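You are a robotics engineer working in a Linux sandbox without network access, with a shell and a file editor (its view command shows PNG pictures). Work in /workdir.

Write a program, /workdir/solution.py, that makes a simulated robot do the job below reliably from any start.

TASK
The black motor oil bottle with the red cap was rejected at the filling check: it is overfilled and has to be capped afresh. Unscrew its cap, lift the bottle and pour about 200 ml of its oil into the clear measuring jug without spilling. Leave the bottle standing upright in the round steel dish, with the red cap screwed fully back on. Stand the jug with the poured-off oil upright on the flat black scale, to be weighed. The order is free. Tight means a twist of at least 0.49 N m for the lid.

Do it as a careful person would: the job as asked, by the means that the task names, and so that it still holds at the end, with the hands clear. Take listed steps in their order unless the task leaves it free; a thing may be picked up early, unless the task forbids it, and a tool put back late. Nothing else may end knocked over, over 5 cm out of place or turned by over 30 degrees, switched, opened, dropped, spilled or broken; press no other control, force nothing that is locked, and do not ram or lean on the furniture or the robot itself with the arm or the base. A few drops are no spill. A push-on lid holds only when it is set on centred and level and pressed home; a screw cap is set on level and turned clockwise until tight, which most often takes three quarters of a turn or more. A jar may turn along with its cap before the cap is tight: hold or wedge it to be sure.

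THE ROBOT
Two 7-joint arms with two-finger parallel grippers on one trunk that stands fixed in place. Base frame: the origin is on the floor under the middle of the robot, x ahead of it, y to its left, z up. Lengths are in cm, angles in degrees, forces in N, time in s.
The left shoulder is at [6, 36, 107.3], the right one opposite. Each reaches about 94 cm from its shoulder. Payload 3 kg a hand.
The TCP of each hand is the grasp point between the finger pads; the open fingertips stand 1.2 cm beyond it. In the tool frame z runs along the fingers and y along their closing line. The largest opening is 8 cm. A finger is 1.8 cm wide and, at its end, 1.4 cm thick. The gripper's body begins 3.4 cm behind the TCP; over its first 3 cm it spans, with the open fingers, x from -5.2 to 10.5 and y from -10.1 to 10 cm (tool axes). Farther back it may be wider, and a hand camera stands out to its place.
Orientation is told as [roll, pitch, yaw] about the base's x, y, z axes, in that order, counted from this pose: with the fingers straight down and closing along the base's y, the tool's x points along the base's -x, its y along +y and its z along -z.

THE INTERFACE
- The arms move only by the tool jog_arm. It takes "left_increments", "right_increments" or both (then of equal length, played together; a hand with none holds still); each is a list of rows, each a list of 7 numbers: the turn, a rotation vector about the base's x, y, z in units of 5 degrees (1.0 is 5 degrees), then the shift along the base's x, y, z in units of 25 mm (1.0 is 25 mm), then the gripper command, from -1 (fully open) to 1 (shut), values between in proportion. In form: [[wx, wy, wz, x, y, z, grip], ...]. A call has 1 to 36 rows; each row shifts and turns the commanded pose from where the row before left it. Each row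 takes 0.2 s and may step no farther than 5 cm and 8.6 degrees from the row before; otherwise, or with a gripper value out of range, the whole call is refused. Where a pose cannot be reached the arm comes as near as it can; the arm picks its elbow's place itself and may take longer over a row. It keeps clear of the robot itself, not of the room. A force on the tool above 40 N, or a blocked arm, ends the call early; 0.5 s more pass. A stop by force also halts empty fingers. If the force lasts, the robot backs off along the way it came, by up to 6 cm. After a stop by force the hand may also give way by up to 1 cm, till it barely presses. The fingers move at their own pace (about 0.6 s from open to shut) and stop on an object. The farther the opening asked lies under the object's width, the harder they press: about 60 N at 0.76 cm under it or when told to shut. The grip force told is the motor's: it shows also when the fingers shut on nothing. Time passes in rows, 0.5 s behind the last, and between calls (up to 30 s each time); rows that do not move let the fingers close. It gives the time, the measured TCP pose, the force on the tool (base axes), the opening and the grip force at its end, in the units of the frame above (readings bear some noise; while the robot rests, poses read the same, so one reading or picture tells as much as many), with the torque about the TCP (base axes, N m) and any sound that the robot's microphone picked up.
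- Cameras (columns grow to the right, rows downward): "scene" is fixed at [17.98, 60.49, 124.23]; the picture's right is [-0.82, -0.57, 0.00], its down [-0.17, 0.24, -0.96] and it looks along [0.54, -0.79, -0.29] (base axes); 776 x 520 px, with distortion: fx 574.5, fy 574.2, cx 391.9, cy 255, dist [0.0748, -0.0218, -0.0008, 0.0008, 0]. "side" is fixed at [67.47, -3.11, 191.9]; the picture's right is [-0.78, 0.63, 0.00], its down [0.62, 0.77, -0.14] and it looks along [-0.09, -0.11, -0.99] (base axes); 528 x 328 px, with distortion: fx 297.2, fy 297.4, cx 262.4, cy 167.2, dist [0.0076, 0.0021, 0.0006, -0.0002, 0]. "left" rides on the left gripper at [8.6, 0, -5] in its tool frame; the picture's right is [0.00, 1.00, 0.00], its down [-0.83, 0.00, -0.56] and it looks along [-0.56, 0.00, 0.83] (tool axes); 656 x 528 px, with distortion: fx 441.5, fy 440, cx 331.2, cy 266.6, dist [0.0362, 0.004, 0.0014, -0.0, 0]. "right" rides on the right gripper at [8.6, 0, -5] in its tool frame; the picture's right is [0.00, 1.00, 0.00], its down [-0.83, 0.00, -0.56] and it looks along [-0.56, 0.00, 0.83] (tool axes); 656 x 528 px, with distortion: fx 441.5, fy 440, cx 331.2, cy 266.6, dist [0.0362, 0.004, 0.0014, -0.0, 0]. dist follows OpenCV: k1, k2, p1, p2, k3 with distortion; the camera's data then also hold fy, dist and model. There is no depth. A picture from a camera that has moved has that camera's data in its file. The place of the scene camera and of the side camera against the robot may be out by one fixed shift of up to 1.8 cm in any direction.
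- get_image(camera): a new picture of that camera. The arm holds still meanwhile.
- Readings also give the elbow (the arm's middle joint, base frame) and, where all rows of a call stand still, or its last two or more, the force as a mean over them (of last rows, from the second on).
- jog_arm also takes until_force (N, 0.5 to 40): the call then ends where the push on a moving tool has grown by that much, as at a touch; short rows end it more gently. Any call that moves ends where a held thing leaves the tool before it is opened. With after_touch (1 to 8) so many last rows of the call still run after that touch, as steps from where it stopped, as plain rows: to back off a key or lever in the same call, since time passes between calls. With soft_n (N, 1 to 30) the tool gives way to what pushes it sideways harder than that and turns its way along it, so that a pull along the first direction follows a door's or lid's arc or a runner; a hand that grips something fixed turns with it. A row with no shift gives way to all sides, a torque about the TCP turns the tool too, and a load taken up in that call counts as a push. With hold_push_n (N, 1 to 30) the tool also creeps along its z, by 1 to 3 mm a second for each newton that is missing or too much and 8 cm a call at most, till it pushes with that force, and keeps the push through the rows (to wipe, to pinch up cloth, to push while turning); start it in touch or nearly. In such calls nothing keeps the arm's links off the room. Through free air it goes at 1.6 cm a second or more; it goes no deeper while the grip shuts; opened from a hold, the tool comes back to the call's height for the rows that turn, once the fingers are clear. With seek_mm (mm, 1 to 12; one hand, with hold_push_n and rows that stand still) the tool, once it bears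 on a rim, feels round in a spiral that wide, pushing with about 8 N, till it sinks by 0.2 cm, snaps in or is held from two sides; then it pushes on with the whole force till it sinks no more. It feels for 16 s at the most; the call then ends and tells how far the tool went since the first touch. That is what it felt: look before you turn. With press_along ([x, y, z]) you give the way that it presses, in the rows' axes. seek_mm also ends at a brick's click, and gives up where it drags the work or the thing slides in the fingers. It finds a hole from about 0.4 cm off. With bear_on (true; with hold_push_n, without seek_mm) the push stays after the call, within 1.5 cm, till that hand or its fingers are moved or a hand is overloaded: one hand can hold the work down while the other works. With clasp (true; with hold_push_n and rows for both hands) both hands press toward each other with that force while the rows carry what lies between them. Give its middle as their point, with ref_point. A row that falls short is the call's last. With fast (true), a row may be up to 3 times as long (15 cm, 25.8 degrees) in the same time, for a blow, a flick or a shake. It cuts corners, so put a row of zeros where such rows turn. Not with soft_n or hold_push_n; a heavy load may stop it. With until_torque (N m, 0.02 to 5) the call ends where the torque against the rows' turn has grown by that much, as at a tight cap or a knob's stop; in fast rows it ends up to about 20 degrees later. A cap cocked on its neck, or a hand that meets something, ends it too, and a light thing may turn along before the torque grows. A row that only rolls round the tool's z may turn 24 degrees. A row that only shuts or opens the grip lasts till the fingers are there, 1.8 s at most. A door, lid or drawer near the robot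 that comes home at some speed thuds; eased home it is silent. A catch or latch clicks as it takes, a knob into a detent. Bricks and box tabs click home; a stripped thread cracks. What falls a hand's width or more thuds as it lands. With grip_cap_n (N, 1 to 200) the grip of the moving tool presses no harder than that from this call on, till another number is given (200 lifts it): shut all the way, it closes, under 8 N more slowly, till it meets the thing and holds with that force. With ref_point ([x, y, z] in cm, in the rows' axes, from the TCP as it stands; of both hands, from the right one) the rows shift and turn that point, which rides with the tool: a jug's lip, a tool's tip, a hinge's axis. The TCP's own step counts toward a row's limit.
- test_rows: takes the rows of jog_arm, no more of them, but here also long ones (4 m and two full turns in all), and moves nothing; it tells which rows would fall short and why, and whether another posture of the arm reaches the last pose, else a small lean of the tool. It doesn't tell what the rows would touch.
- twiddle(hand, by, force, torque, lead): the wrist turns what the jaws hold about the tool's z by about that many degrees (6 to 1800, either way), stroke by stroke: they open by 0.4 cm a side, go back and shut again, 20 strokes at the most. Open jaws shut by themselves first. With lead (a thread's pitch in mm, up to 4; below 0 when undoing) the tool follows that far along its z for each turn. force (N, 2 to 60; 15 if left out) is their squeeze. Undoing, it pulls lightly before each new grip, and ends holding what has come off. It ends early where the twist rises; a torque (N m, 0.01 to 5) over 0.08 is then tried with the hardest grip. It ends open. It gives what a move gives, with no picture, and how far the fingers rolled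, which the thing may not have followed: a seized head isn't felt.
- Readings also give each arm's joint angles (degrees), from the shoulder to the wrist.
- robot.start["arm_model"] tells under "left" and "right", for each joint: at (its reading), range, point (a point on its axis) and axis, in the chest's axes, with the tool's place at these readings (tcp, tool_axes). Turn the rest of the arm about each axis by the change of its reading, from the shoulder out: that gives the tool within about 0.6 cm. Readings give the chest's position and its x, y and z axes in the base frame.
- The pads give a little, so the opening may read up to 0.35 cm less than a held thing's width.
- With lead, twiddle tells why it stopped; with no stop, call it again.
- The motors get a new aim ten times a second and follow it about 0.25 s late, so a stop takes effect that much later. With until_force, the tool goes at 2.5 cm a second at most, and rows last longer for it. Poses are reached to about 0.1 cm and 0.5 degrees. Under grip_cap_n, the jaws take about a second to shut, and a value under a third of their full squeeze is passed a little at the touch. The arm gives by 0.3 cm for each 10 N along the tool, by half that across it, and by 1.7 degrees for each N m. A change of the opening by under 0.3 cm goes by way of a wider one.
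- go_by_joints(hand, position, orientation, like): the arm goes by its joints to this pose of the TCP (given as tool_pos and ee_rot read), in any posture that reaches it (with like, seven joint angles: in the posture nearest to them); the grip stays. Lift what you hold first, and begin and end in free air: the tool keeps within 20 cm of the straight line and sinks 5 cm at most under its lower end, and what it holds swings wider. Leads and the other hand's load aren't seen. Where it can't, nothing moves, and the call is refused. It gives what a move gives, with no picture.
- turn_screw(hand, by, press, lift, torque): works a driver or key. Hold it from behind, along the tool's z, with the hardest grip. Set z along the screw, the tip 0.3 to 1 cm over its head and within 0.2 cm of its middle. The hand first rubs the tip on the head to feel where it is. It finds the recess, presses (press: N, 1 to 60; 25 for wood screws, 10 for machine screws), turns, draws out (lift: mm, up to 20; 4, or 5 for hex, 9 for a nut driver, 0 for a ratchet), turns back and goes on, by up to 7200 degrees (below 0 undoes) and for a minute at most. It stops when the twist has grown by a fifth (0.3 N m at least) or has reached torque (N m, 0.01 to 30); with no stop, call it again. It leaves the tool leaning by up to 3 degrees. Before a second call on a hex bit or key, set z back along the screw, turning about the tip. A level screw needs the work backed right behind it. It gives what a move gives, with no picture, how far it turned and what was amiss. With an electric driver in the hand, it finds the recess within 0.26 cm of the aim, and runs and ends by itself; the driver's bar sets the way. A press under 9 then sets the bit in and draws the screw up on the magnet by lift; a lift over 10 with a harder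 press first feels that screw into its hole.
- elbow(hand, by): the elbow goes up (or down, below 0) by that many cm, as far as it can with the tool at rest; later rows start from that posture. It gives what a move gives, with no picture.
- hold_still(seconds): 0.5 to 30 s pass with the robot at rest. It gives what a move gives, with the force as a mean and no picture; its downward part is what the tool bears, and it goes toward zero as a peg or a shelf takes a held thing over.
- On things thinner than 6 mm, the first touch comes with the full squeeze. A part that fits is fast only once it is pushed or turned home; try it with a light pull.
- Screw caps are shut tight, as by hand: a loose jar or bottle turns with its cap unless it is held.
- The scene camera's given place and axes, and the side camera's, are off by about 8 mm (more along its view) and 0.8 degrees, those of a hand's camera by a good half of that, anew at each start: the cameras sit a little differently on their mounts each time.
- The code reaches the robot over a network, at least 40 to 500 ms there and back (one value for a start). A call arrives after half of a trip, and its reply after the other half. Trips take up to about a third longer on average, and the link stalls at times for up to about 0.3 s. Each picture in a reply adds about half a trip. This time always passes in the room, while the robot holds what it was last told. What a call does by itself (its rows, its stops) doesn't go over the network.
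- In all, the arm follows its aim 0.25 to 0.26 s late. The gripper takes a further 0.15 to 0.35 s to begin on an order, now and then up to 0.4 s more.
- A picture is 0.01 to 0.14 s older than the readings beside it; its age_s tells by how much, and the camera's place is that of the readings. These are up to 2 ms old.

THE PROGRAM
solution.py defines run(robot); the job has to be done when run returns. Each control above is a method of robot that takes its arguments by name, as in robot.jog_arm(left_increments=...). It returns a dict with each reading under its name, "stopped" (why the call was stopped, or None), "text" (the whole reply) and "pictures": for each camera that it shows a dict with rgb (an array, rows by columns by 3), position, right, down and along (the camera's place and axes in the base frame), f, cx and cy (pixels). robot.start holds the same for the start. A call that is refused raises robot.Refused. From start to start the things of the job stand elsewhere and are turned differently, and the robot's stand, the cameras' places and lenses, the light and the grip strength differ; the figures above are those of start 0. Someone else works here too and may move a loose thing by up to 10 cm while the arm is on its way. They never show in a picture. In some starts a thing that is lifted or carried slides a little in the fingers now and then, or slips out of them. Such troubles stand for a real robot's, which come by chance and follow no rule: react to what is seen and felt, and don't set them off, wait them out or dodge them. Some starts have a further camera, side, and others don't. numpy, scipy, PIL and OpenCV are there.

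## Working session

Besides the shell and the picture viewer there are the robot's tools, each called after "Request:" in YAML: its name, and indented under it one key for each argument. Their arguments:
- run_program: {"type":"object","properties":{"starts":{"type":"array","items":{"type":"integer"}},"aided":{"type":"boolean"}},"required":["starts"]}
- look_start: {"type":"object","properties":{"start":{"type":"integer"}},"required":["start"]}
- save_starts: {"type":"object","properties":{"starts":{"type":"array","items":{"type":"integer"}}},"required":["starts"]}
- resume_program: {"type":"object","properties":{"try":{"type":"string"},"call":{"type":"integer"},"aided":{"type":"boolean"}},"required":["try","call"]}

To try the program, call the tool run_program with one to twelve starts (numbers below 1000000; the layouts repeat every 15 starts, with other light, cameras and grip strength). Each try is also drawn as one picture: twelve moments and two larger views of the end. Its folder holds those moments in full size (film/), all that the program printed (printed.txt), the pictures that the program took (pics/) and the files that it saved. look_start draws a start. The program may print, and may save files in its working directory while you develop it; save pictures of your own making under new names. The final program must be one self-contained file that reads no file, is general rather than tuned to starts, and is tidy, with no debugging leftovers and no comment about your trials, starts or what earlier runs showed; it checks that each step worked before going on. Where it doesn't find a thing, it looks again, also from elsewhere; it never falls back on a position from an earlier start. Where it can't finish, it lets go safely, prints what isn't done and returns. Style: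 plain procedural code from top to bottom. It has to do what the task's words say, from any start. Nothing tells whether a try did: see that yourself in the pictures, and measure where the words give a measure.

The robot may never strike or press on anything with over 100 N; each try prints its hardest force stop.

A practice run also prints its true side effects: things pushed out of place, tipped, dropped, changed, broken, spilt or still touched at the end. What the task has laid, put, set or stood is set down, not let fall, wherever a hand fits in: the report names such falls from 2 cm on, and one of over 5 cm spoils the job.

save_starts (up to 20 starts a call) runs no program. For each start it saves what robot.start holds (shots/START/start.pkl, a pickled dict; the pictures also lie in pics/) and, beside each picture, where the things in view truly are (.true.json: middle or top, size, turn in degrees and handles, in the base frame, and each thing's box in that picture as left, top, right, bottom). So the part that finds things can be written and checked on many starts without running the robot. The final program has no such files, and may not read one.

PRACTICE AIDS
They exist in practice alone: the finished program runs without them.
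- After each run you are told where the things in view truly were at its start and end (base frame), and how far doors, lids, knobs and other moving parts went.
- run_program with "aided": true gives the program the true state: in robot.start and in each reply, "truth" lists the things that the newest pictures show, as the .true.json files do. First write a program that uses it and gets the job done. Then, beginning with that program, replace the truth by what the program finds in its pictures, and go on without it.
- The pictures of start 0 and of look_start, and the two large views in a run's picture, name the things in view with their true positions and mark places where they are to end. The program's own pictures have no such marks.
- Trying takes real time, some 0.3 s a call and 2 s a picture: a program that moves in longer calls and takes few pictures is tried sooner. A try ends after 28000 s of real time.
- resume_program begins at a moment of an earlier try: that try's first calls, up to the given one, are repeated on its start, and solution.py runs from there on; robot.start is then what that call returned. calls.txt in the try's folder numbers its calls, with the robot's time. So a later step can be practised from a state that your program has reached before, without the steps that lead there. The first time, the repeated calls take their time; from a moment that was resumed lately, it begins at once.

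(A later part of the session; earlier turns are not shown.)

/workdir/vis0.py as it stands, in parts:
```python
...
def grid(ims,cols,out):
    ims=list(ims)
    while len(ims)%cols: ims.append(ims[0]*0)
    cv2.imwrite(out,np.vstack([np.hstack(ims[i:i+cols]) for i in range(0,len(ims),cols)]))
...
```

Request:
run_program:
  starts: [1,2,3,4,5,6,7,8,9,12,13,14]
  aided: true

```text
start 1: the program ran to its end; ended at 69 s after 49 calls; force stops 0; side effects: none; picture: runs/009_start1/film.png
truly, at the start (base frame, cm): motor oil bottle middle [72.0, 10.0, 92.9], turned 0.0 degrees; measuring jug middle [64.7, -36.0, 87.2], turned 72.0 degrees; parts dish top [65.7, 30.5, 81.4], turned 175.0 degrees; parts scale pan top [71.8, 10.0, 81.8], turned -90.0 degrees; lid middle [72.0, 10.0, 103.3], turned 0.0 degrees; steel parts dish middle [65.7, 30.5, 82.1], turned 175.0 degrees; parts scale tare button middle [61.4, 4.5, 81.9], slid to -0.0 (shut 0.0, open 0.2); parts scale middle [70.0, 10.0, 80.9], turned -90.0 degrees
truly, at the end (base frame, cm): motor oil bottle middle [72.0, 10.0, 92.9], turned 0.0 degrees; measuring jug middle [64.7, -36.0, 87.2], turned 72.0 degrees; parts dish top [65.7, 30.5, 81.4], turned 175.0 degrees; parts scale pan top [71.8, 10.0, 81.8], turned -90.0 degrees; parts scale tare button middle [61.4, 4.5, 81.9], slid to -0.0 (shut 0.0, open 0.2); parts scale middle [70.0, 10.0, 80.9], turned -90.0 degrees; lid middle [72.0, 10.0, 103.3], turned 0.0 degrees; steel parts dish middle [65.7, 30.5, 82.1], turned 175.0 degrees; gearbox cover middle [89.7, 8.9, 80.7], turned -86.0 degrees; battery pack latch middle [89.5, 20.0, 83.1], turned to -0.0 degrees (shut 0.0, open 14.0); battery pack middle [95.0, 20.0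, 82.2], turned -90.0 degrees; blue rag middle [91.7, 30.8, 80.3], its own corners [[84.4, 36.4, 80.3], [86.4, 23.6, 80.3], [99.0, 25.2, 80.5], [97.1, 38.0, 80.4]], 100% lying open; grease brush middle [93.0, -11.0, 80.8], turned 2.0 degrees; piston middle [97.0, -6.0, 82.3], turned -70.0 degrees; carburettor float bowl middle [100.0, 2.0, 81.3], turned -78.0 degrees; new spark plug middle [89.0, 39.7, 81.0], turned -82.0 degrees
truly, parts that move: parts scale tare button slides from 0 (shut) to 2 (open) mm: -0 at the start, -0 to -0 on the way, -0 at the end; crankshaft turns from 0 (shut) to 360 (open) degrees: 0 at the start, 0 to 0 on the way, 0 at the end; engine spark plug turns from 0 (shut) to 360 (open) degrees: 0 at the start, 0 to 0 on the way, 0 at the end; battery pack latch turns from 0 (shut) to 14 (open) degrees: -0 at the start, -0 to -0 on the way, -0 at the end
      [3 t3] TRUE motor oil bottle [72.0, 10.0, 92.9] yaw 0.0 tilt 0
      [3 t3] TRUE measuring jug [64.7, -36.0, 87.2] yaw 72.0 tilt 0
      [3 t3] TRUE lid [72.0, 10.0, 103.3] yaw 0.0 tilt 0
      [3 t3] TRUE steel parts dish [65.7, 30.5, 82.1] yaw 175.0 tilt 0
      [3 t3] TRUE parts scale [70.0, 10.0, 80.9] yaw -90.0 tilt 0
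CLOCK 97 68.1

start 2: the program ran to its end; ended at 69 s after 49 calls; force stops 0; side effects: none; picture: runs/009_start2/film.png
truly, at the start (base frame, cm): motor oil bottle middle [72.0, 5.0, 92.9], turned 0.0 degrees; measuring jug middle [70.3, -33.1, 87.2], turned 121.0 degrees; parts dish top [64.7, 30.2, 81.4], turned -154.0 degrees; parts scale pan top [71.8, 5.0, 81.8], turned -90.0 degrees; lid middle [72.0, 5.0, 103.3], turned 0.0 degrees
truly, at the end (base frame, cm): motor oil bottle middle [72.0, 5.0, 92.9], turned 0.0 degrees; measuring jug middle [70.3, -33.1, 87.2], turned 121.0 degrees; parts dish top [64.7, 30.2, 81.4], turned -154.0 degrees; parts scale pan top [71.8, 5.0, 81.8], turned -90.0 degrees; parts scale tare button middle [61.4, -0.5, 81.9], slid to -0.0 (shut 0.0, open 0.2); parts scale middle [70.0, 5.0, 80.9], turned -90.0 degrees; lid middle [72.0, 5.0, 103.3], turned 0.0 degrees; steel parts dish middle [64.7, 30.2, 82.1], turned -154.0 degrees; gearbox cover middle [89.7, 3.9, 80.7], turned -86.0 degrees; battery pack latch middle [89.5, 15.0, 83.1], turned to -0.0 degrees (shut 0.0, open 14.0); battery pack middle [95.0, 15.0, 82.2], turned -90.0 degrees; blue rag middle [91.6, 25.8, 80.3], its own corners [[84.4, 31.4, 80.3], [86.4, 18.6, 80.3], [99.0, 20.2, 80.5], [97.1, 33.0, 80.4]], 100% lying open; grease brush middle [93.0, -16.0, 80.8], turned 2.0 degrees; piston middle [97.0, -11.0, 82.3], turned -70.0 degrees; carburettor float bowl middle [100.0, -3.0, 81.3], turned -78.0 degrees; new spark plug middle [89.0, 34.7, 81.0], turned -82.0 degrees
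truly, parts that move: crankshaft turns from 0 (shut) to 360 (open) degrees: 0 at the start, 0 to 0 on the way, 0 at the end; parts scale tare button slides from 0 (shut) to 2 (open) mm: -0 at the start, -0 to -0 on the way, -0 at the end; battery pack latch turns from 0 (shut) to 14 (open) degrees: -0 at the start, -0 to -0 on the way, -0 at the end
      [3 t3] TRUE motor oil bottle [72.0, 5.0, 92.9] yaw 0.0 tilt 0
      [3 t3] TRUE measuring jug [70.3, -33.1, 87.2] yaw 121.0 tilt 0
      [3 t3] TRUE lid [72.0, 5.0, 103.3] yaw 0.0 tilt 0
      [19 t27] TRUE steel parts dish [64.7, 30.2, 82.1] yaw -154.0 tilt 0
      [28 t38] TRUE parts scale [70.0, 5.0, 80.9] yaw -90.0 tilt 0
CLOCK 99 68.7

start 3: the program ran to its end; ended at 65 s after 49 calls; force stops 0; side effects: none; picture: runs/009_start3/film.png
truly, at the start (base frame, cm): motor oil bottle middle [72.0, 5.0, 92.9], turned 0.0 degrees; measuring jug middle [73.1, -17.8, 87.2], turned -63.0 degrees; parts dish top [64.8, 34.4, 81.4], turned -119.0 degrees; parts scale pan top [71.8, 5.0, 81.8], turned -90.0 degrees; lid middle [72.0, 5.0, 103.3], turned 0.0 degrees; steel parts dish middle [64.8, 34.4, 82.1], turned -119.0 degrees
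truly, at the end (base frame, cm): motor oil bottle middle [72.0, 5.0, 92.9], turned 0.0 degrees; measuring jug middle [73.1, -17.8, 87.2], turned -63.0 degrees; parts dish top [64.8, 34.4, 81.4], turned -119.0 degrees; parts scale pan top [71.8, 5.0, 81.8], turned -90.0 degrees; parts scale tare button middle [61.4, -0.5, 81.9], slid to -0.0 (shut 0.0, open 0.2); parts scale middle [70.0, 5.0, 80.9], turned -90.0 degrees; lid middle [72.0, 5.0, 103.3], turned 0.0 degrees; gearbox cover middle [89.7, 3.9, 80.7], turned -86.0 degrees; battery pack latch middle [89.5, 15.0, 83.1], turned to -0.0 degrees (shut 0.0, open 14.0); steel parts dish middle [64.8, 34.4, 82.1], turned -119.0 degrees; battery pack middle [95.0, 15.0, 82.2], turned -90.0 degrees; blue rag middle [91.7, 25.8, 80.3], its own corners [[84.4, 31.4, 80.3], [86.4, 18.6, 80.3], [99.0, 20.2, 80.5], [97.1, 33.0, 80.4]], 100% lying open; grease brush middle [93.0, -16.0, 80.8], turned 2.0 degrees; piston middle [97.0, -11.0, 82.3], turned -70.0 degrees; carburettor float bowl middle [100.0, -3.0, 81.3], turned -78.0 degrees; new spark plug middle [89.0, 34.7, 81.0], turned -82.0 degrees
truly, parts that move: crankshaft turns from 0 (shut) to 360 (open) degrees: 0 at the start, 0 to 0 on the way, 0 at the end; engine spark plug turns from 0 (shut) to 360 (open) degrees: 0 at the start, 0 to 0 on the way, 0 at the end; parts scale tare button slides from 0 (shut) to 2 (open) mm: -0 at the start, -0 to -0 on the way, -0 at the end; battery pack latch turns from 0 (shut) to 14 (open) degrees: -0 at the start, -0 to -0 on the way, -0 at the end
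      [3 t3] TRUE motor oil bottle [72.0, 5.0, 92.9] yaw 0.0 tilt 0
      [3 t3] TRUE measuring jug [73.1, -17.8, 87.2] yaw -63.0 tilt 0
      [3 t3] TRUE lid [72.0, 5.0, 103.3] yaw 0.0 tilt 0
      [3 t3] TRUE steel parts dish [64.8, 34.4, 82.1] yaw -119.0 tilt 0
      [28 t35] TRUE parts scale [70.0, 5.0, 80.9] yaw -90.0 tilt 0
CLOCK 95 64.9

start 4: the program ran to its end; ended at 64 s after 49 calls; force stops 0; side effects: none; picture: runs/009_start4/film.png
truly, at the start (base frame, cm): motor oil bottle middle [77.0, 0.0, 92.9], turned 0.0 degrees; measuring jug middle [72.0, -21.2, 87.2], turned -102.0 degrees; parts dish top [74.9, 31.8, 81.4], turned 172.0 degrees; parts scale pan top [76.8, 0.0, 81.8], turned -90.0 degrees; lid middle [77.0, 0.0, 103.3], turned 0.0 degrees
truly, at the end (base frame, cm): motor oil bottle middle [77.0, 0.0, 92.9], turned 0.0 degrees; measuring jug middle [72.0, -21.2, 87.2], turned -102.0 degrees; parts dish top [74.9, 31.8, 81.4], turned 172.0 degrees; parts scale pan top [76.8, 0.0, 81.8], turned -90.0 degrees; parts scale tare button middle [66.4, -5.5, 81.9], slid to -0.0 (shut 0.0, open 0.2); parts scale middle [75.0, 0.0, 80.9], turned -90.0 degrees; lid middle [77.0, 0.0, 103.3], turned 0.0 degrees; gearbox cover middle [94.7, -1.1, 80.7], turned -86.0 degrees; battery pack latch middle [94.5, 10.0, 83.1], turned to -0.0 degrees (shut 0.0, open 14.0); steel parts dish middle [74.9, 31.8, 82.1], turned 172.0 degrees; battery pack middle [100.0, 10.0, 82.2], turned -90.0 degrees; blue rag middle [96.6, 20.8, 80.3], its own corners [[89.4, 26.4, 80.3], [91.4, 13.6, 80.3], [104.0, 15.2, 80.5], [102.1, 28.0, 80.4]], 100% lying open; grease brush middle [98.0, -21.0, 80.8], turned 2.0 degrees; piston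 middle [102.0, -16.0, 82.3], turned -70.0 degrees; carburettor float bowl middle [105.0, -8.0, 81.3], turned -78.0 degrees; new spark plug middle [94.0, 29.7, 81.0], turned -82.0 degrees
truly, parts that move: parts scale tare button slides from 0 (shut) to 2 (open) mm: -0 at the start, -0 to -0 on the way, -0 at the end; crankshaft turns from 0 (shut) to 360 (open) degrees: 0 at the start, 0 to 0 on the way, 0 at the end; battery pack latch turns from 0 (shut) to 14 (open) degrees: -0 at the start, -0 to -0 on the way, -0 at the end
      [3 t3] TRUE motor oil bottle [77.0, 0.0, 92.9] yaw 0.0 tilt 0
      [3 t3] TRUE measuring jug [72.0, -21.2, 87.2] yaw -102.0 tilt 0
      [3 t3] TRUE lid [77.0, 0.0, 103.3] yaw 0.0 tilt 0
      [19 t26] TRUE steel parts dish [74.9, 31.8, 82.1] yaw 172.0 tilt 0
      [28 t36] TRUE parts scale [75.0, 0.0, 80.9] yaw -90.0 tilt 0
   [32] SHORT ['left hand out of reach, approached as far as the arm can: row 11 (row 11: the arm is stretched; short by 0.7 cm and 3.0 degrees)']
CLOCK 99 64.2

start 5: the program ran to its end; ended at 61 s after 49 calls; force stops 0; side effects: none; picture: runs/009_start5/film.png
truly, at the start (base frame, cm): motor oil bottle middle [72.0, 5.0, 92.9], turned 0.0 degrees; measuring jug middle [72.0, -28.8, 87.2], turned 110.0 degrees; parts dish top [65.5, 46.4, 81.4], turned -78.0 degrees; parts scale pan top [71.8, 5.0, 81.8], turned -90.0 degrees; lid middle [72.0, 5.0, 103.3], turned 0.0 degrees; parts scale middle [70.0, 5.0, 80.9], turned -90.0 degrees; parts scale tare button middle [61.4, -0.5, 81.9], slid to -0.0 (shut 0.0, open 0.2)
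truly, at the end (base frame, cm): motor oil bottle middle [72.0, 5.0, 92.9], turned 0.0 degrees; measuring jug middle [72.0, -28.8, 87.2], turned 110.0 degrees; parts dish top [65.5, 46.4, 81.4], turned -78.0 degrees; parts scale pan top [71.8, 5.0, 81.8], turned -90.0 degrees; parts scale tare button middle [61.4, -0.5, 81.9], slid to -0.0 (shut 0.0, open 0.2); parts scale middle [70.0, 5.0, 80.9], turned -90.0 degrees; lid middle [72.0, 5.0, 103.3], turned 0.0 degrees; gearbox cover middle [89.7, 3.9, 80.7], turned -86.0 degrees; battery pack latch middle [89.5, 15.0, 83.1], turned to -0.0 degrees (shut 0.0, open 14.0); battery pack middle [95.0, 15.0, 82.2], turned -90.0 degrees; blue rag middle [91.7, 25.8, 80.3], its own corners [[84.4, 31.4, 80.3], [86.4, 18.6, 80.3], [99.0, 20.2, 80.5], [97.1, 33.0, 80.4]], 100% lying open; grease brush middle [93.0, -16.0, 80.8], turned 2.0 degrees; piston middle [97.0, -11.0, 82.3], turned -70.0 degrees; carburettor float bowl middle [100.0, -3.0, 81.3], turned -78.0 degrees; new spark plug middle [89.0, 34.7, 81.0], turned -82.0 degrees; steel parts dish middle [65.5, 46.4, 82.1], turned -78.0 degrees
truly, parts that move: parts scale tare button slides from 0 (shut) to 2 (open) mm: -0 at the start, -0 to -0 on the way, -0 at the end; battery pack latch turns from 0 (shut) to 14 (open) degrees: -0 at the start, -0 to -0 on the way, -0 at the end
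      [3 t3] TRUE motor oil bottle [72.0, 5.0, 92.9] yaw 0.0 tilt 0
      [3 t3] TRUE measuring jug [72.0, -28.8, 87.2] yaw 110.0 tilt 0
      [3 t3] TRUE lid [72.0, 5.0, 103.3] yaw 0.0 tilt 0
      [3 t3] TRUE parts scale [70.0, 5.0, 80.9] yaw -90.0 tilt 0
      [19 t24] TRUE steel parts dish [65.5, 46.4, 82.1] yaw -78.0 tilt 0
CLOCK 93 61.1

start 6: the program ran to its end; ended at 62 s after 49 calls; force stops 0; side effects: none; picture: runs/009_start6/film.png
truly, at the start (base frame, cm): motor oil bottle middle [77.0, 5.0, 92.9], turned 0.0 degrees; measuring jug middle [72.4, -25.2, 87.2], turned 86.0 degrees; parts dish top [76.9, 24.3, 81.4], turned 90.0 degrees; parts scale pan top [76.8, 5.0, 81.8], turned -90.0 degrees; lid middle [77.0, 5.0, 103.3], turned 0.0 degrees
truly, at the end (base frame, cm): motor oil bottle middle [77.0, 5.0, 92.9], turned 0.0 degrees; measuring jug middle [72.4, -25.2, 87.2], turned 86.0 degrees; parts dish top [76.9, 24.3, 81.4], turned 90.0 degrees; parts scale pan top [76.8, 5.0, 81.8], turned -90.0 degrees; parts scale tare button middle [66.4, -0.5, 81.9], slid to -0.0 (shut 0.0, open 0.2); parts scale middle [75.0, 5.0, 80.9], turned -90.0 degrees; lid middle [77.0, 5.0, 103.3], turned 0.0 degrees; steel parts dish middle [76.9, 24.3, 82.1], turned 90.0 degrees; gearbox cover middle [94.7, 3.9, 80.7], turned -86.0 degrees; battery pack latch middle [94.5, 15.0, 83.1], turned to -0.0 degrees (shut 0.0, open 14.0); battery pack middle [100.0, 15.0, 82.2], turned -90.0 degrees; blue rag middle [96.7, 25.8, 80.3], its own corners [[89.4, 31.4, 80.3], [91.4, 18.6, 80.3], [104.0, 20.2, 80.5], [102.1, 33.0, 80.4]], 100% lying open; grease brush middle [98.0, -16.0, 80.8], turned 2.0 degrees; piston middle [102.0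, -11.0, 82.3], turned -70.0 degrees; carburettor float bowl middle [105.0, -3.0, 81.3], turned -78.0 degrees; new spark plug middle [94.0, 34.7, 81.0], turned -82.0 degrees
truly, parts that move: parts scale tare button slides from 0 (shut) to 2 (open) mm: -0 at the start, -0 to -0 on the way, -0 at the end; battery pack latch turns from 0 (shut) to 14 (open) degrees: -0 at the start, -0 to -0 on the way, -0 at the end
      [3 t3] TRUE motor oil bottle [77.0, 5.0, 92.9] yaw 0.0 tilt 0
      [3 t3] TRUE measuring jug [72.4, -25.2, 87.2] yaw 86.0 tilt 0
      [3 t3] TRUE lid [77.0, 5.0, 103.3] yaw 0.0 tilt 0
      [19 t24] TRUE steel parts dish [76.9, 24.3, 82.1] yaw 90.0 tilt 0
      [28 t34] TRUE parts scale [75.0, 5.0, 80.9] yaw -90.0 tilt 0
   [35] SHORT ['left hand out of reach, approached as far as the arm can: row 3 (row 3: joint 4 at its end (1 is at the shoulder); short by 0.8 cm and 4.0 degrees)']
CLOCK 92 62.1

start 7: the program ran to its end; ended at 68 s after 49 calls; force stops 0; side effects: none; picture: runs/009_start7/film.png
truly, at the start (base frame, cm): motor oil bottle middle [77.0, 0.0, 92.9], turned 0.0 degrees; measuring jug middle [74.7, -49.5, 87.2], turned -124.0 degrees; parts dish top [74.3, 20.5, 81.4], turned -109.0 degrees; parts scale pan top [76.8, 0.0, 81.8], turned -90.0 degrees; lid middle [77.0, 0.0, 103.3], turned 0.0 degrees; parts scale tare button middle [66.4, -5.5, 81.9], slid to -0.0 (shut 0.0, open 0.2); steel parts dish middle [74.3, 20.5, 82.1], turned -109.0 degrees; parts scale middle [75.0, 0.0, 80.9], turned -90.0 degrees
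truly, at the end (base frame, cm): motor oil bottle middle [77.0, 0.0, 92.9], turned 0.0 degrees; measuring jug middle [74.7, -49.5, 87.2], turned -124.0 degrees; parts dish top [74.3, 20.5, 81.4], turned -109.0 degrees; parts scale pan top [76.8, 0.0, 81.8], turned -90.0 degrees; parts scale tare button middle [66.4, -5.5, 81.9], slid to -0.0 (shut 0.0, open 0.2); parts scale middle [75.0, 0.0, 80.9], turned -90.0 degrees; lid middle [77.0, 0.0, 103.3], turned 0.0 degrees; steel parts dish middle [74.3, 20.5, 82.1], turned -109.0 degrees; gearbox cover middle [94.7, -1.1, 80.7], turned -86.0 degrees; battery pack latch middle [94.5, 10.0, 83.1], turned to -0.0 degrees (shut 0.0, open 14.0); battery pack middle [100.0, 10.0, 82.2], turned -90.0 degrees; blue rag middle [96.6, 20.8, 80.3], its own corners [[89.4, 26.4, 80.3], [91.4, 13.6, 80.3], [104.0, 15.2, 80.5], [102.1, 28.0, 80.4]], 100% lying open; grease brush middle [98.0, -21.0, 80.8], turned 2.0 degrees; piston middle [102.0, -16.0, 82.3], turned -70.0 degrees; carburettor float bowl middle [105.0, -8.0, 81.3], turned -78.0 degrees; new spark plug middle [94.0, 29.7, 81.0], turned -82.0 degrees
truly, parts that move: parts scale tare button slides from 0 (shut) to 2 (open) mm: -0 at the start, -0 to -0 on the way, -0 at the end; crankshaft turns from 0 (shut) to 360 (open) degrees: 0 at the start, 0 to 0 on the way, 0 at the end; battery pack latch turns from 0 (shut) to 14 (open) degrees: -0 at the start, -0 to -0 on the way, -0 at the end
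      [3 t3] TRUE motor oil bottle [77.0, 0.0, 92.9] yaw 0.0 tilt 0
      [3 t3] TRUE measuring jug [74.7, -49.5, 87.2] yaw -124.0 tilt 0
      [3 t3] TRUE lid [77.0, 0.0, 103.3] yaw 0.0 tilt 0
      [3 t3] TRUE steel parts dish [74.3, 20.5, 82.1] yaw -109.0 tilt 0
      [3 t3] TRUE parts scale [75.0, 0.0, 80.9] yaw -90.0 tilt 0
   [32] SHORT ['left hand out of reach, approached as far as the arm can: row 11 (row 11: the arm is stretched; short by 0.7 cm and 4.0 degrees)']
CLOCK 100 67.6

start 8: the program ran to its end; ended at 65 s after 49 calls; force stops 0; side effects: none; picture: runs/009_start8/film.png
truly, at the start (base frame, cm): motor oil bottle middle [72.0, 0.0, 92.9], turned 0.0 degrees; measuring jug middle [67.9, -28.1, 87.2], turned 95.0 degrees; parts dish top [67.6, 22.2, 81.4], turned 69.0 degrees; parts scale pan top [71.8, 0.0, 81.8], turned -90.0 degrees; lid middle [72.0, 0.0, 103.3], turned 0.0 degrees; parts scale tare button middle [61.4, -5.5, 81.9], slid to -0.0 (shut 0.0, open 0.2)
truly, at the end (base frame, cm): motor oil bottle middle [72.0, 0.0, 92.9], turned 0.0 degrees; measuring jug middle [67.9, -28.1, 87.2], turned 95.0 degrees; parts dish top [67.6, 22.2, 81.4], turned 69.0 degrees; parts scale pan top [71.8, 0.0, 81.8], turned -90.0 degrees; parts scale tare button middle [61.4, -5.5, 81.9], slid to -0.0 (shut 0.0, open 0.2); parts scale middle [70.0, 0.0, 80.9], turned -90.0 degrees; lid middle [72.0, 0.0, 103.3], turned 0.0 degrees; steel parts dish middle [67.6, 22.2, 82.1], turned 69.0 degrees; gearbox cover middle [89.7, -1.1, 80.7], turned -86.0 degrees; battery pack latch middle [89.5, 10.0, 83.1], turned to -0.0 degrees (shut 0.0, open 14.0); battery pack middle [95.0, 10.0, 82.2], turned -90.0 degrees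; blue rag middle [91.6, 20.8, 80.3], its own corners [[84.4, 26.4, 80.3], [86.4, 13.6, 80.3], [99.0, 15.2, 80.5], [97.1, 28.0, 80.4]], 100% lying open; grease brush middle [93.0, -21.0, 80.8], turned 2.0 degrees; piston middle [97.0, -16.0, 82.3], turned -70.0 degrees; carburettor float bowl middle [100.0, -8.0, 81.3], turned -78.0 degrees; new spark plug middle [89.0, 29.7, 81.0], turned -82.0 degrees
truly, parts that move: parts scale tare button slides from 0 (shut) to 2 (open) mm: -0 at the start, -0 to -0 on the way, -0 at the end; battery pack latch turns from 0 (shut) to 14 (open) degrees: -0 at the start, -0 to -0 on the way, -0 at the end
      [3 t3] TRUE motor oil bottle [72.0, 0.0, 92.9] yaw 0.0 tilt 0
      [3 t3] TRUE measuring jug [67.9, -28.1, 87.2] yaw 95.0 tilt 0
      [3 t3] TRUE lid [72.0, 0.0, 103.3] yaw 0.0 tilt 0
      [19 t26] TRUE steel parts dish [67.6, 22.2, 82.1] yaw 69.0 tilt 0
      [28 t36] TRUE parts scale [70.0, 0.0, 80.9] yaw -90.0 tilt 0
CLOCK 95 64.9

start 9: the program ran to its end; ended at 59 s after 49 calls; force stops 0; side effects: none; picture: runs/009_start9/film.png
truly, at the start (base frame, cm): motor oil bottle middle [67.0, 5.0, 92.9], turned 0.0 degrees; measuring jug middle [60.5, -43.6, 87.2], turned -11.0 degrees; parts dish top [64.0, 32.2, 81.4], turned -88.0 degrees; parts scale pan top [66.8, 5.0, 81.8], turned -90.0 degrees; lid middle [67.0, 5.0, 103.3], turned 0.0 degrees; crankshaft middle [76.4, -67.8, 106.3], turned to 0.0 degrees (shut 0.0, open 360.0); engine spark plug middle [65.4, -79.6, 117.3], turned to 0.0 degrees (shut 0.0, open 360.0)
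truly, at the end (base frame, cm): motor oil bottle middle [67.0, 5.0, 92.9], turned 0.0 degrees; measuring jug middle [60.5, -43.6, 87.2], turned -11.0 degrees; parts dish top [64.0, 32.2, 81.4], turned -88.0 degrees; parts scale pan top [66.8, 5.0, 81.8], turned -90.0 degrees; parts scale tare button middle [56.4, -0.5, 81.9], slid to -0.0 (shut 0.0, open 0.2); parts scale middle [65.0, 5.0, 80.9], turned -90.0 degrees; lid middle [67.0, 5.0, 103.3], turned 0.0 degrees; gearbox cover middle [84.7, 3.9, 80.7], turned -86.0 degrees; battery pack latch middle [84.5, 15.0, 83.1], turned to -0.0 degrees (shut 0.0, open 14.0); steel parts dish middle [64.0, 32.2, 82.1], turned -88.0 degrees; battery pack middle [90.0, 15.0, 82.2], turned -90.0 degrees; blue rag middle [86.6, 25.8, 80.3], its own corners [[79.4, 31.4, 80.3], [81.4, 18.6, 80.3], [94.0, 20.2, 80.5], [92.1, 33.0, 80.4]], 100% lying open; grease brush middle [88.0, -16.0, 80.8], turned 2.0 degrees; piston middle [92.0, -11.0, 82.3], turned -70.0 degrees; carburettor float bowl middle [95.0, -3.0, 81.3], turned -78.0 degrees; new spark plug middle [84.0, 34.7, 81.0], turned -82.0 degrees
truly, parts that move: crankshaft turns from 0 (shut) to 360 (open) degrees: 0 at the start, 0 to 0 on the way, 0 at the end; engine spark plug turns from 0 (shut) to 360 (open) degrees: 0 at the start, 0 to 0 on the way, 0 at the end; battery pack latch turns from 0 (shut) to 14 (open) degrees: -0 at the start, -0 to -0 on the way, -0 at the end; parts scale tare button slides from 0 (shut) to 2 (open) mm: -0 at the start, -0 to -0 on the way, -0 at the end
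      [3 t3] TRUE motor oil bottle [67.0, 5.0, 92.9] yaw 0.0 tilt 0
      [3 t3] TRUE measuring jug [60.5, -43.6, 87.2] yaw -11.0 tilt 0
      [3 t3] TRUE lid [67.0, 5.0, 103.3] yaw 0.0 tilt 0
      [19 t24] TRUE steel parts dish [64.0, 32.2, 82.1] yaw -88.0 tilt 0
      [28 t33] TRUE parts scale [65.0, 5.0, 80.9] yaw -90.0 tilt 0
CLOCK 95 59.2

start 12: the program ran to its end; ended at 77 s after 49 calls; force stops 0; side effects: none; picture: runs/009_start12/film.png
truly, at the start (base frame, cm): motor oil bottle middle [77.0, 5.0, 92.9], turned 0.0 degrees; measuring jug middle [76.3, -19.7, 87.2], turned -42.0 degrees; parts dish top [70.0, 53.8, 81.4], turned -119.0 degrees; parts scale pan top [76.8, 5.0, 81.8], turned -90.0 degrees; lid middle [77.0, 5.0, 103.3], turned 0.0 degrees
truly, at the end (base frame, cm): motor oil bottle middle [77.0, 5.0, 92.9], turned 0.0 degrees; measuring jug middle [76.3, -19.7, 87.2], turned -42.0 degrees; parts dish top [70.0, 53.8, 81.4], turned -119.0 degrees; parts scale pan top [76.8, 5.0, 81.8], turned -90.0 degrees; parts scale tare button middle [66.4, -0.5, 81.9], slid to -0.0 (shut 0.0, open 0.2); parts scale middle [75.0, 5.0, 80.9], turned -90.0 degrees; lid middle [77.0, 5.0, 103.3], turned 0.0 degrees; gearbox cover middle [94.7, 3.9, 80.7], turned -86.0 degrees; battery pack latch middle [94.5, 15.0, 83.1], turned to -0.0 degrees (shut 0.0, open 14.0); battery pack middle [100.0, 15.0, 82.2], turned -90.0 degrees; blue rag middle [96.7, 25.8, 80.3], its own corners [[89.4, 31.4, 80.3], [91.4, 18.6, 80.3], [104.0, 20.2, 80.5], [102.1, 33.0, 80.4]], 100% lying open; grease brush middle [98.0, -16.0, 80.8], turned 2.0 degrees; piston middle [102.0, -11.0, 82.3], turned -70.0 degrees; carburettor float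 bowl middle [105.0, -3.0, 81.3], turned -78.0 degrees; new spark plug middle [94.0, 34.7, 81.0], turned -82.0 degrees
truly, parts that move: crankshaft turns from 0 (shut) to 360 (open) degrees: 0 at the start, 0 to 0 on the way, 0 at the end; engine spark plug turns from 0 (shut) to 360 (open) degrees: 0 at the start, 0 to 0 on the way, 0 at the end; parts scale tare button slides from 0 (shut) to 2 (open) mm: -0 at the start, -0 to -0 on the way, -0 at the end; battery pack latch turns from 0 (shut) to 14 (open) degrees: -0 at the start, -0 to -0 on the way, -0 at the end
      [3 t3] TRUE motor oil bottle [77.0, 5.0, 92.9] yaw 0.0 tilt 0
      [3 t3] TRUE measuring jug [76.3, -19.7, 87.2] yaw -42.0 tilt 0
      [3 t3] TRUE lid [77.0, 5.0, 103.3] yaw 0.0 tilt 0
      [28 t42] TRUE parts scale [75.0, 5.0, 80.9] yaw -90.0 tilt 0
CLOCK 113 76.0

start 13: the program ran to its end; ended at 67 s after 49 calls; force stops 0; side effects: none; picture: runs/009_start13/film.png
truly, at the start (base frame, cm): motor oil bottle middle [72.0, 5.0, 92.9], turned 0.0 degrees; measuring jug middle [68.7, -26.4, 87.2], turned 121.0 degrees; parts dish top [67.0, 27.8, 81.4], turned -145.0 degrees; parts scale pan top [71.8, 5.0, 81.8], turned -90.0 degrees; lid middle [72.0, 5.0, 103.3], turned 0.0 degrees; steel parts dish middle [67.0, 27.8, 82.1], turned -145.0 degrees
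truly, at the end (base frame, cm): motor oil bottle middle [72.0, 5.0, 92.9], turned 0.0 degrees; measuring jug middle [68.7, -26.4, 87.2], turned 121.0 degrees; parts scale pan top [71.8, 5.0, 81.8], turned -90.0 degrees; parts scale tare button middle [61.4, -0.5, 81.9], slid to -0.0 (shut 0.0, open 0.2); parts scale middle [70.0, 5.0, 80.9], turned -90.0 degrees; lid middle [72.0, 5.0, 103.3], turned 0.0 degrees; steel parts dish middle [67.0, 27.8, 82.1], turned -145.0 degrees; gearbox cover middle [89.7, 3.9, 80.7], turned -86.0 degrees; battery pack latch middle [89.5, 15.0, 83.1], turned to -0.0 degrees (shut 0.0, open 14.0); battery pack middle [95.0, 15.0, 82.2], turned -90.0 degrees; blue rag middle [91.7, 25.8, 80.3], its own corners [[84.4, 31.4, 80.3], [86.4, 18.6, 80.3], [99.0, 20.2, 80.5], [97.1, 33.0, 80.4]], 100% lying open; grease brush middle [93.0, -16.0, 80.8], turned 2.0 degrees; piston middle [97.0, -11.0, 82.3], turned -70.0 degrees; carburettor float bowl middle [100.0, -3.0, 81.3], turned -78.0 degrees
truly, parts that move: engine spark plug turns from 0 (shut) to 360 (open) degrees: 0 at the start, 0 to 0 on the way, 0 at the end; parts scale tare button slides from 0 (shut) to 2 (open) mm: -0 at the start, -0 to -0 on the way, -0 at the end; battery pack latch turns from 0 (shut) to 14 (open) degrees: -0 at the start, -0 to -0 on the way, -0 at the end
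      [3 t3] TRUE motor oil bottle [72.0, 5.0, 92.9] yaw 0.0 tilt 0
      [3 t3] TRUE measuring jug [68.7, -26.4, 87.2] yaw 121.0 tilt 0
      [3 t3] TRUE lid [72.0, 5.0, 103.3] yaw 0.0 tilt 0
      [3 t3] TRUE steel parts dish [67.0, 27.8, 82.1] yaw -145.0 tilt 0
      [28 t37] TRUE parts scale [70.0, 5.0, 80.9] yaw -90.0 tilt 0
CLOCK 104 66.4

start 14: the program ran to its end; ended at 65 s after 49 calls; force stops 0; side effects: none; picture: runs/009_start14/film.png
truly, at the start (base frame, cm): motor oil bottle middle [72.0, 0.0, 92.9], turned 0.0 degrees; measuring jug middle [65.2, -44.8, 87.2], turned 149.0 degrees; parts dish top [70.9, 21.9, 81.4], turned 135.0 degrees; parts scale pan top [71.8, 0.0, 81.8], turned -90.0 degrees; lid middle [72.0, 0.0, 103.3], turned 0.0 degrees
truly, at the end (base frame, cm): motor oil bottle middle [72.0, 0.0, 92.9], turned 0.0 degrees; measuring jug middle [65.2, -44.8, 87.2], turned 149.0 degrees; parts scale pan top [71.8, 0.0, 81.8], turned -90.0 degrees; parts scale tare button middle [61.4, -5.5, 81.9], slid to -0.0 (shut 0.0, open 0.2); parts scale middle [70.0, 0.0, 80.9], turned -90.0 degrees; lid middle [72.0, 0.0, 103.3], turned 0.0 degrees; steel parts dish middle [70.9, 21.9, 82.1], turned 135.0 degrees; gearbox cover middle [89.7, -1.1, 80.7], turned -86.0 degrees; battery pack latch middle [89.5, 10.0, 83.1], turned to -0.0 degrees (shut 0.0, open 14.0); battery pack middle [95.0, 10.0, 82.2], turned -90.0 degrees; blue rag middle [91.6, 20.8, 80.3], its own corners [[84.4, 26.4, 80.3], [86.4, 13.6, 80.3], [99.0, 15.2, 80.5], [97.1, 28.0, 80.4]], 100% lying open; grease brush middle [93.0, -21.0, 80.8], turned 2.0 degrees; piston middle [97.0, -16.0, 82.3], turned -70.0 degrees; carburettor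 float bowl middle [100.0, -8.0, 81.3], turned -78.0 degrees; new spark plug middle [89.0, 29.7, 81.0], turned -82.0 degrees
truly, parts that move: parts scale tare button slides from 0 (shut) to 2 (open) mm: -0 at the start, -0 to -0 on the way, -0 at the end; crankshaft turns from 0 (shut) to 360 (open) degrees: 0 at the start, 0 to 0 on the way, 0 at the end; battery pack latch turns from 0 (shut) to 14 (open) degrees: -0 at the start, -0 to -0 on the way, -0 at the end
      [3 t3] TRUE motor oil bottle [72.0, 0.0, 92.9] yaw 0.0 tilt 0
      [3 t3] TRUE measuring jug [65.2, -44.8, 87.2] yaw 149.0 tilt 0
      [3 t3] TRUE lid [72.0, 0.0, 103.3] yaw 0.0 tilt 0
      [19 t26] TRUE steel parts dish [70.9, 21.9, 82.1] yaw 135.0 tilt 0
      [28 t36] TRUE parts scale [70.0, 0.0, 80.9] yaw -90.0 tilt 0
CLOCK 101 64.6
```

```bash
cd /workdir
cat > ld.py <<'E'
import json,glob,numpy as np,cv2,os
def log(run): return [json.loads(l) for l in open(f'/workdir/runs/{run}/log.jsonl')]
def pics(run):
    out=[]
    for f in sorted(glob.glob(f'/workdir/runs/{run}/pics/*.png'),key=lambda f:int(os.path.basename(f).split('_')[0])):
        n,h=os.path.basename(f)[:-4].split('_')
        if h not in('left','right'): continue
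        d=json.load(open(f[:-4]+'.json')); d={k:(np.array(v) if isinstance(v,list) else v) for k,v in d.items()}
        d.update(rgb=cv2.imread(f)[...,::-1].copy(),n=int(n),hand=h); out.append(d)
    return out
def truth(run,upto=1e9):
    T={}
    for d in log(run):
        if d['n']>upto: break
        for t in d.get('truth') or []: T[t['name']]=t
    return T
E
ls runs/009_start1/pics | tr '\n' ' '; python - <<'E'
import sys; sys.path.insert(0,'/workdir')
from ld import *; from vis0 import grid
ims=[]
for s in (1,7):
    P=pics(f'009_start{s}'); ims+=[cv2.resize(p['rgb'][...,::-1],None,fx=.5,fy=.5,interpolation=cv2.INTER_AREA) for p in P]
grid(ims,6,'/workdir/v/a.png')
E
```

```text
000_left.json 000_left.png 000_right.json 000_right.png 000_scene.json 000_scene.png 000_side.json 000_side.png 003_right.json 003_right.png 007_right.json 007_right.png 010_right.json 010_right.png 014_right.json 014_right.png 018_right.json 018_right.png 023_left.json 023_left.png 027_left.json 027_left.png 030_left.json 030_left.png 034_left.json 034_left.png 038_left.json 038_left.png 042_left.json 042_left.png 045_left.json 045_left.png 050_right.json 050_right.png 054_left.json 054_left.png 058_left.json 058_left.png 060_right.json 060_right.png 
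```

View /workdir/v/a.png

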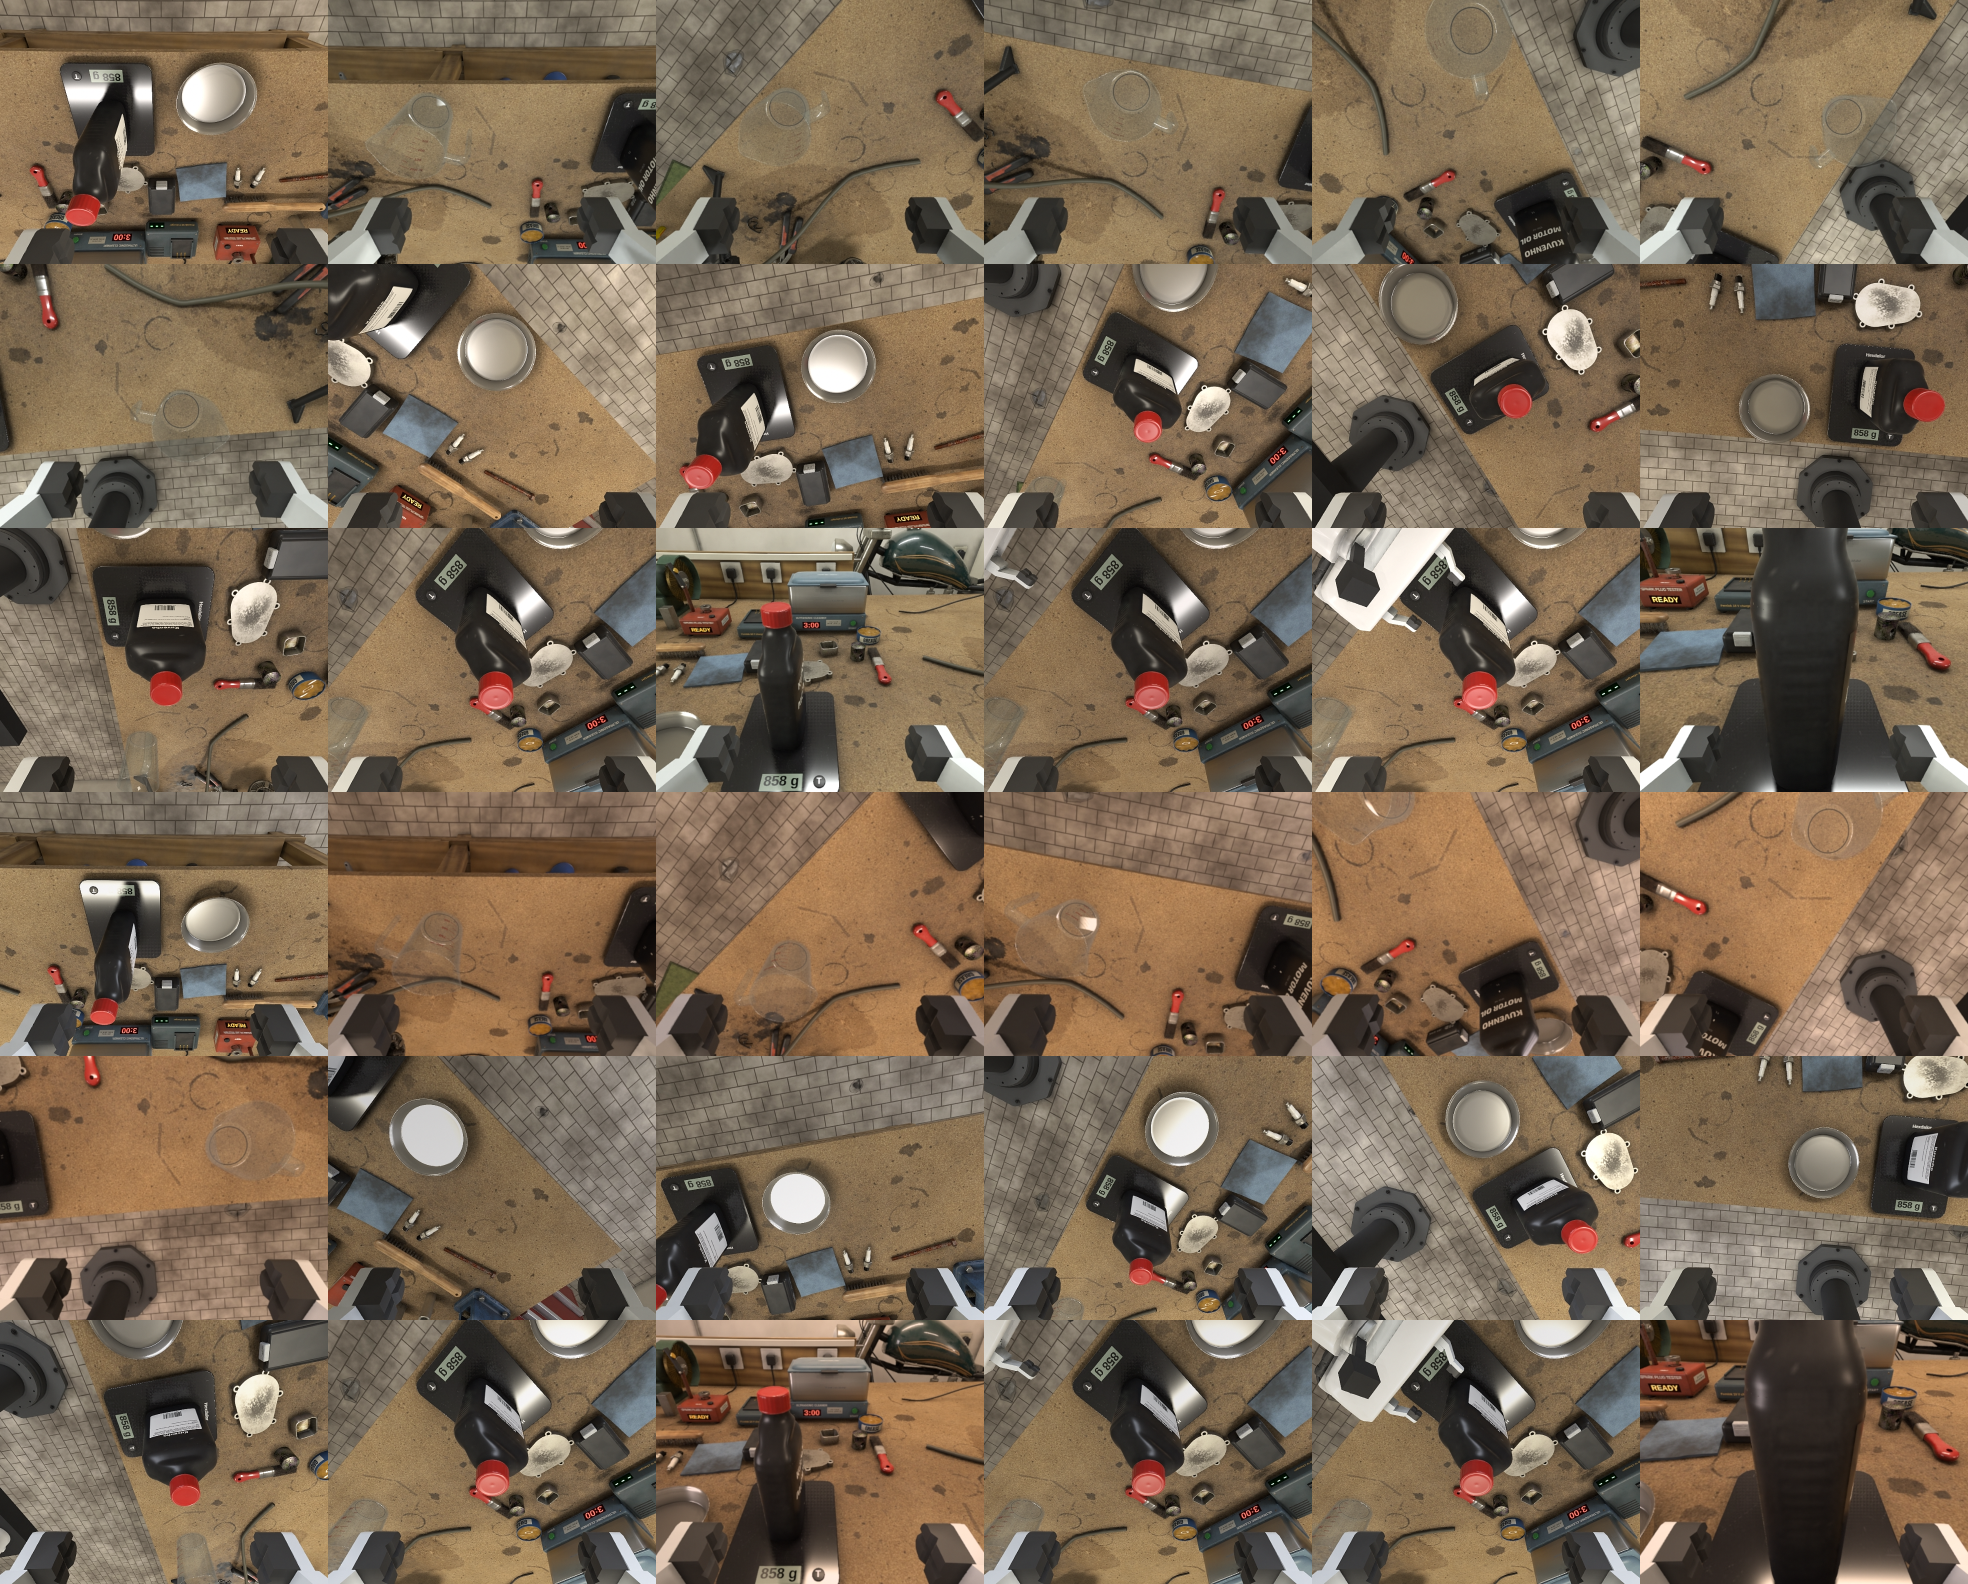

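```bash
cd /workdir && cat > t6.py <<'E'
from ld import *
import pickle
from p1 import *
np.set_printoptions(precision=2,suppress=True,linewidth=170)
DOWN=np.diag([-1.,1,-1])
for s in range(20):
    S=pickle.load(open(f'shots/{s}/start.pkl','rb')); o=[]
    for h in('left','right'):
        p=S['pictures'][h]; o+=[DOWN@(p['position']-np.array(S[h+'_tool_pos'])),DOWN@p['along'],p['rgb'].shape[:2],p['f'],p['cy']]
    print(s,*o)
E
python t6.py
```

```text
0 [ 8.61 -0.02 -5.07] [-0.56  0.    0.83] (528, 656) 441.5 266.6 [ 8.49 -0.02 -5.18] [-0.56  0.    0.83] (528, 656) 441.5 266.6
1 [ 8.65  0.02 -5.05] [-0.56  0.    0.83] (528, 656) 441.5 266.6 [ 8.77  0.08 -5.18] [-0.56  0.    0.83] (528, 656) 441.5 266.6
2 [ 8.6   0.01 -5.08] [-0.56 -0.    0.83] (528, 656) 441.5 266.6 [ 8.48  0.04 -5.18] [-0.56 -0.    0.83] (528, 656) 441.5 266.6
3 [ 8.62 -0.01 -5.05] [-0.56  0.    0.83] (528, 656) 441.5 266.6 [ 8.72 -0.11 -5.15] [-0.56 -0.    0.83] (528, 656) 441.5 266.6
4 [ 8.58  0.   -5.02] [-0.56 -0.    0.83] (528, 656) 441.5 266.6 [ 8.49  0.09 -5.17] [-0.56 -0.    0.83] (528, 656) 441.5 266.6
5 [ 8.62 -0.04 -5.07] [-0.56  0.    0.83] (528, 656) 441.5 266.6 [ 8.57 -0.11 -5.14] [-0.56  0.    0.83] (528, 656) 441.5 266.6
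6 [ 8.65 -0.01 -5.05] [-0.56 -0.    0.83] (528, 656) 441.5 266.6 [ 8.7  -0.13 -5.16] [-0.56 -0.    0.83] (528, 656) 441.5 266.6
7 [ 8.6   0.03 -5.05] [-0.56 -0.    0.83] (528, 656) 441.5 266.6 [ 8.66  0.12 -5.15] [-0.56 -0.    0.83] (528, 656) 441.5 266.6
8 [ 8.61  0.02 -5.05] [-0.56  0.    0.83] (528, 656) 441.5 266.6 [ 8.77 -0.01 -5.18] [-0.56  0.    0.83] (528, 656) 441.5 266.6
9 [ 8.63 -0.03 -5.05] [-0.56  0.    0.83] (528, 656) 441.5 266.6 [ 8.55 -0.15 -5.18] [-0.56  0.    0.83] (528, 656) 441.5 266.6
10 [ 8.67 -0.01 -5.04] [-0.56 -0.    0.83] (528, 656) 441.5 266.6 [ 8.65 -0.17 -5.2 ] [-0.56 -0.    0.83] (528, 656) 441.5 266.6
11 [ 8.66  0.   -5.04] [-0.56  0.    0.83] (528, 656) 441.5 266.6 [ 8.71 -0.16 -5.19] [-0.56  0.    0.83] (528, 656) 441.5 266.6
12 [ 8.62  0.01 -5.05] [-0.56  0.    0.83] (528, 656) 441.5 266.6 [ 8.68 -0.09 -5.12] [-0.56  0.    0.83] (528, 656) 441.5 266.6
13 [ 8.64 -0.02 -5.03] [-0.56 -0.    0.83] (528, 656) 441.5 266.6 [ 8.7  -0.11 -5.16] [-0.56  0.    0.83] (528, 656) 441.5 266.6
14 [ 8.63  0.   -5.04] [-0.56 -0.    0.83] (528, 656) 441.5 266.6 [ 8.62 -0.12 -5.13] [-0.56 -0.    0.83] (528, 656) 441.5 266.6
15 [ 8.65  0.   -5.03] [-0.56 -0.    0.83] (528, 656) 441.5 266.6 [ 8.72 -0.11 -5.17] [-0.56 -0.    0.83] (528, 656) 441.5 266.6
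16 [ 8.63  0.01 -5.03] [-0.56  0.    0.83] (528, 656) 441.5 266.6 [ 8.62 -0.1  -5.17] [-0.56  0.    0.83] (528, 656) 441.5 266.6
17 [ 8.61 -0.02 -5.06] [-0.56 -0.    0.83] (528, 656) 441.5 266.6 [ 8.48  0.02 -5.16] [-0.56 -0.    0.83] (528, 656) 441.5 266.6
18 [ 8.63  0.02 -5.06] [-0.56  0.    0.83] (528, 656) 441.5 266.6 [ 8.75 -0.04 -5.15] [-0.56  0.    0.83] (528, 656) 441.5 266.6
19 [ 8.61  0.03 -5.07] [-0.56  0.    0.83] (528, 656) 441.5 266.6 [ 8.65  0.14 -5.18] [-0.56  0.    0.83] (528, 656) 441.5 266.6
```

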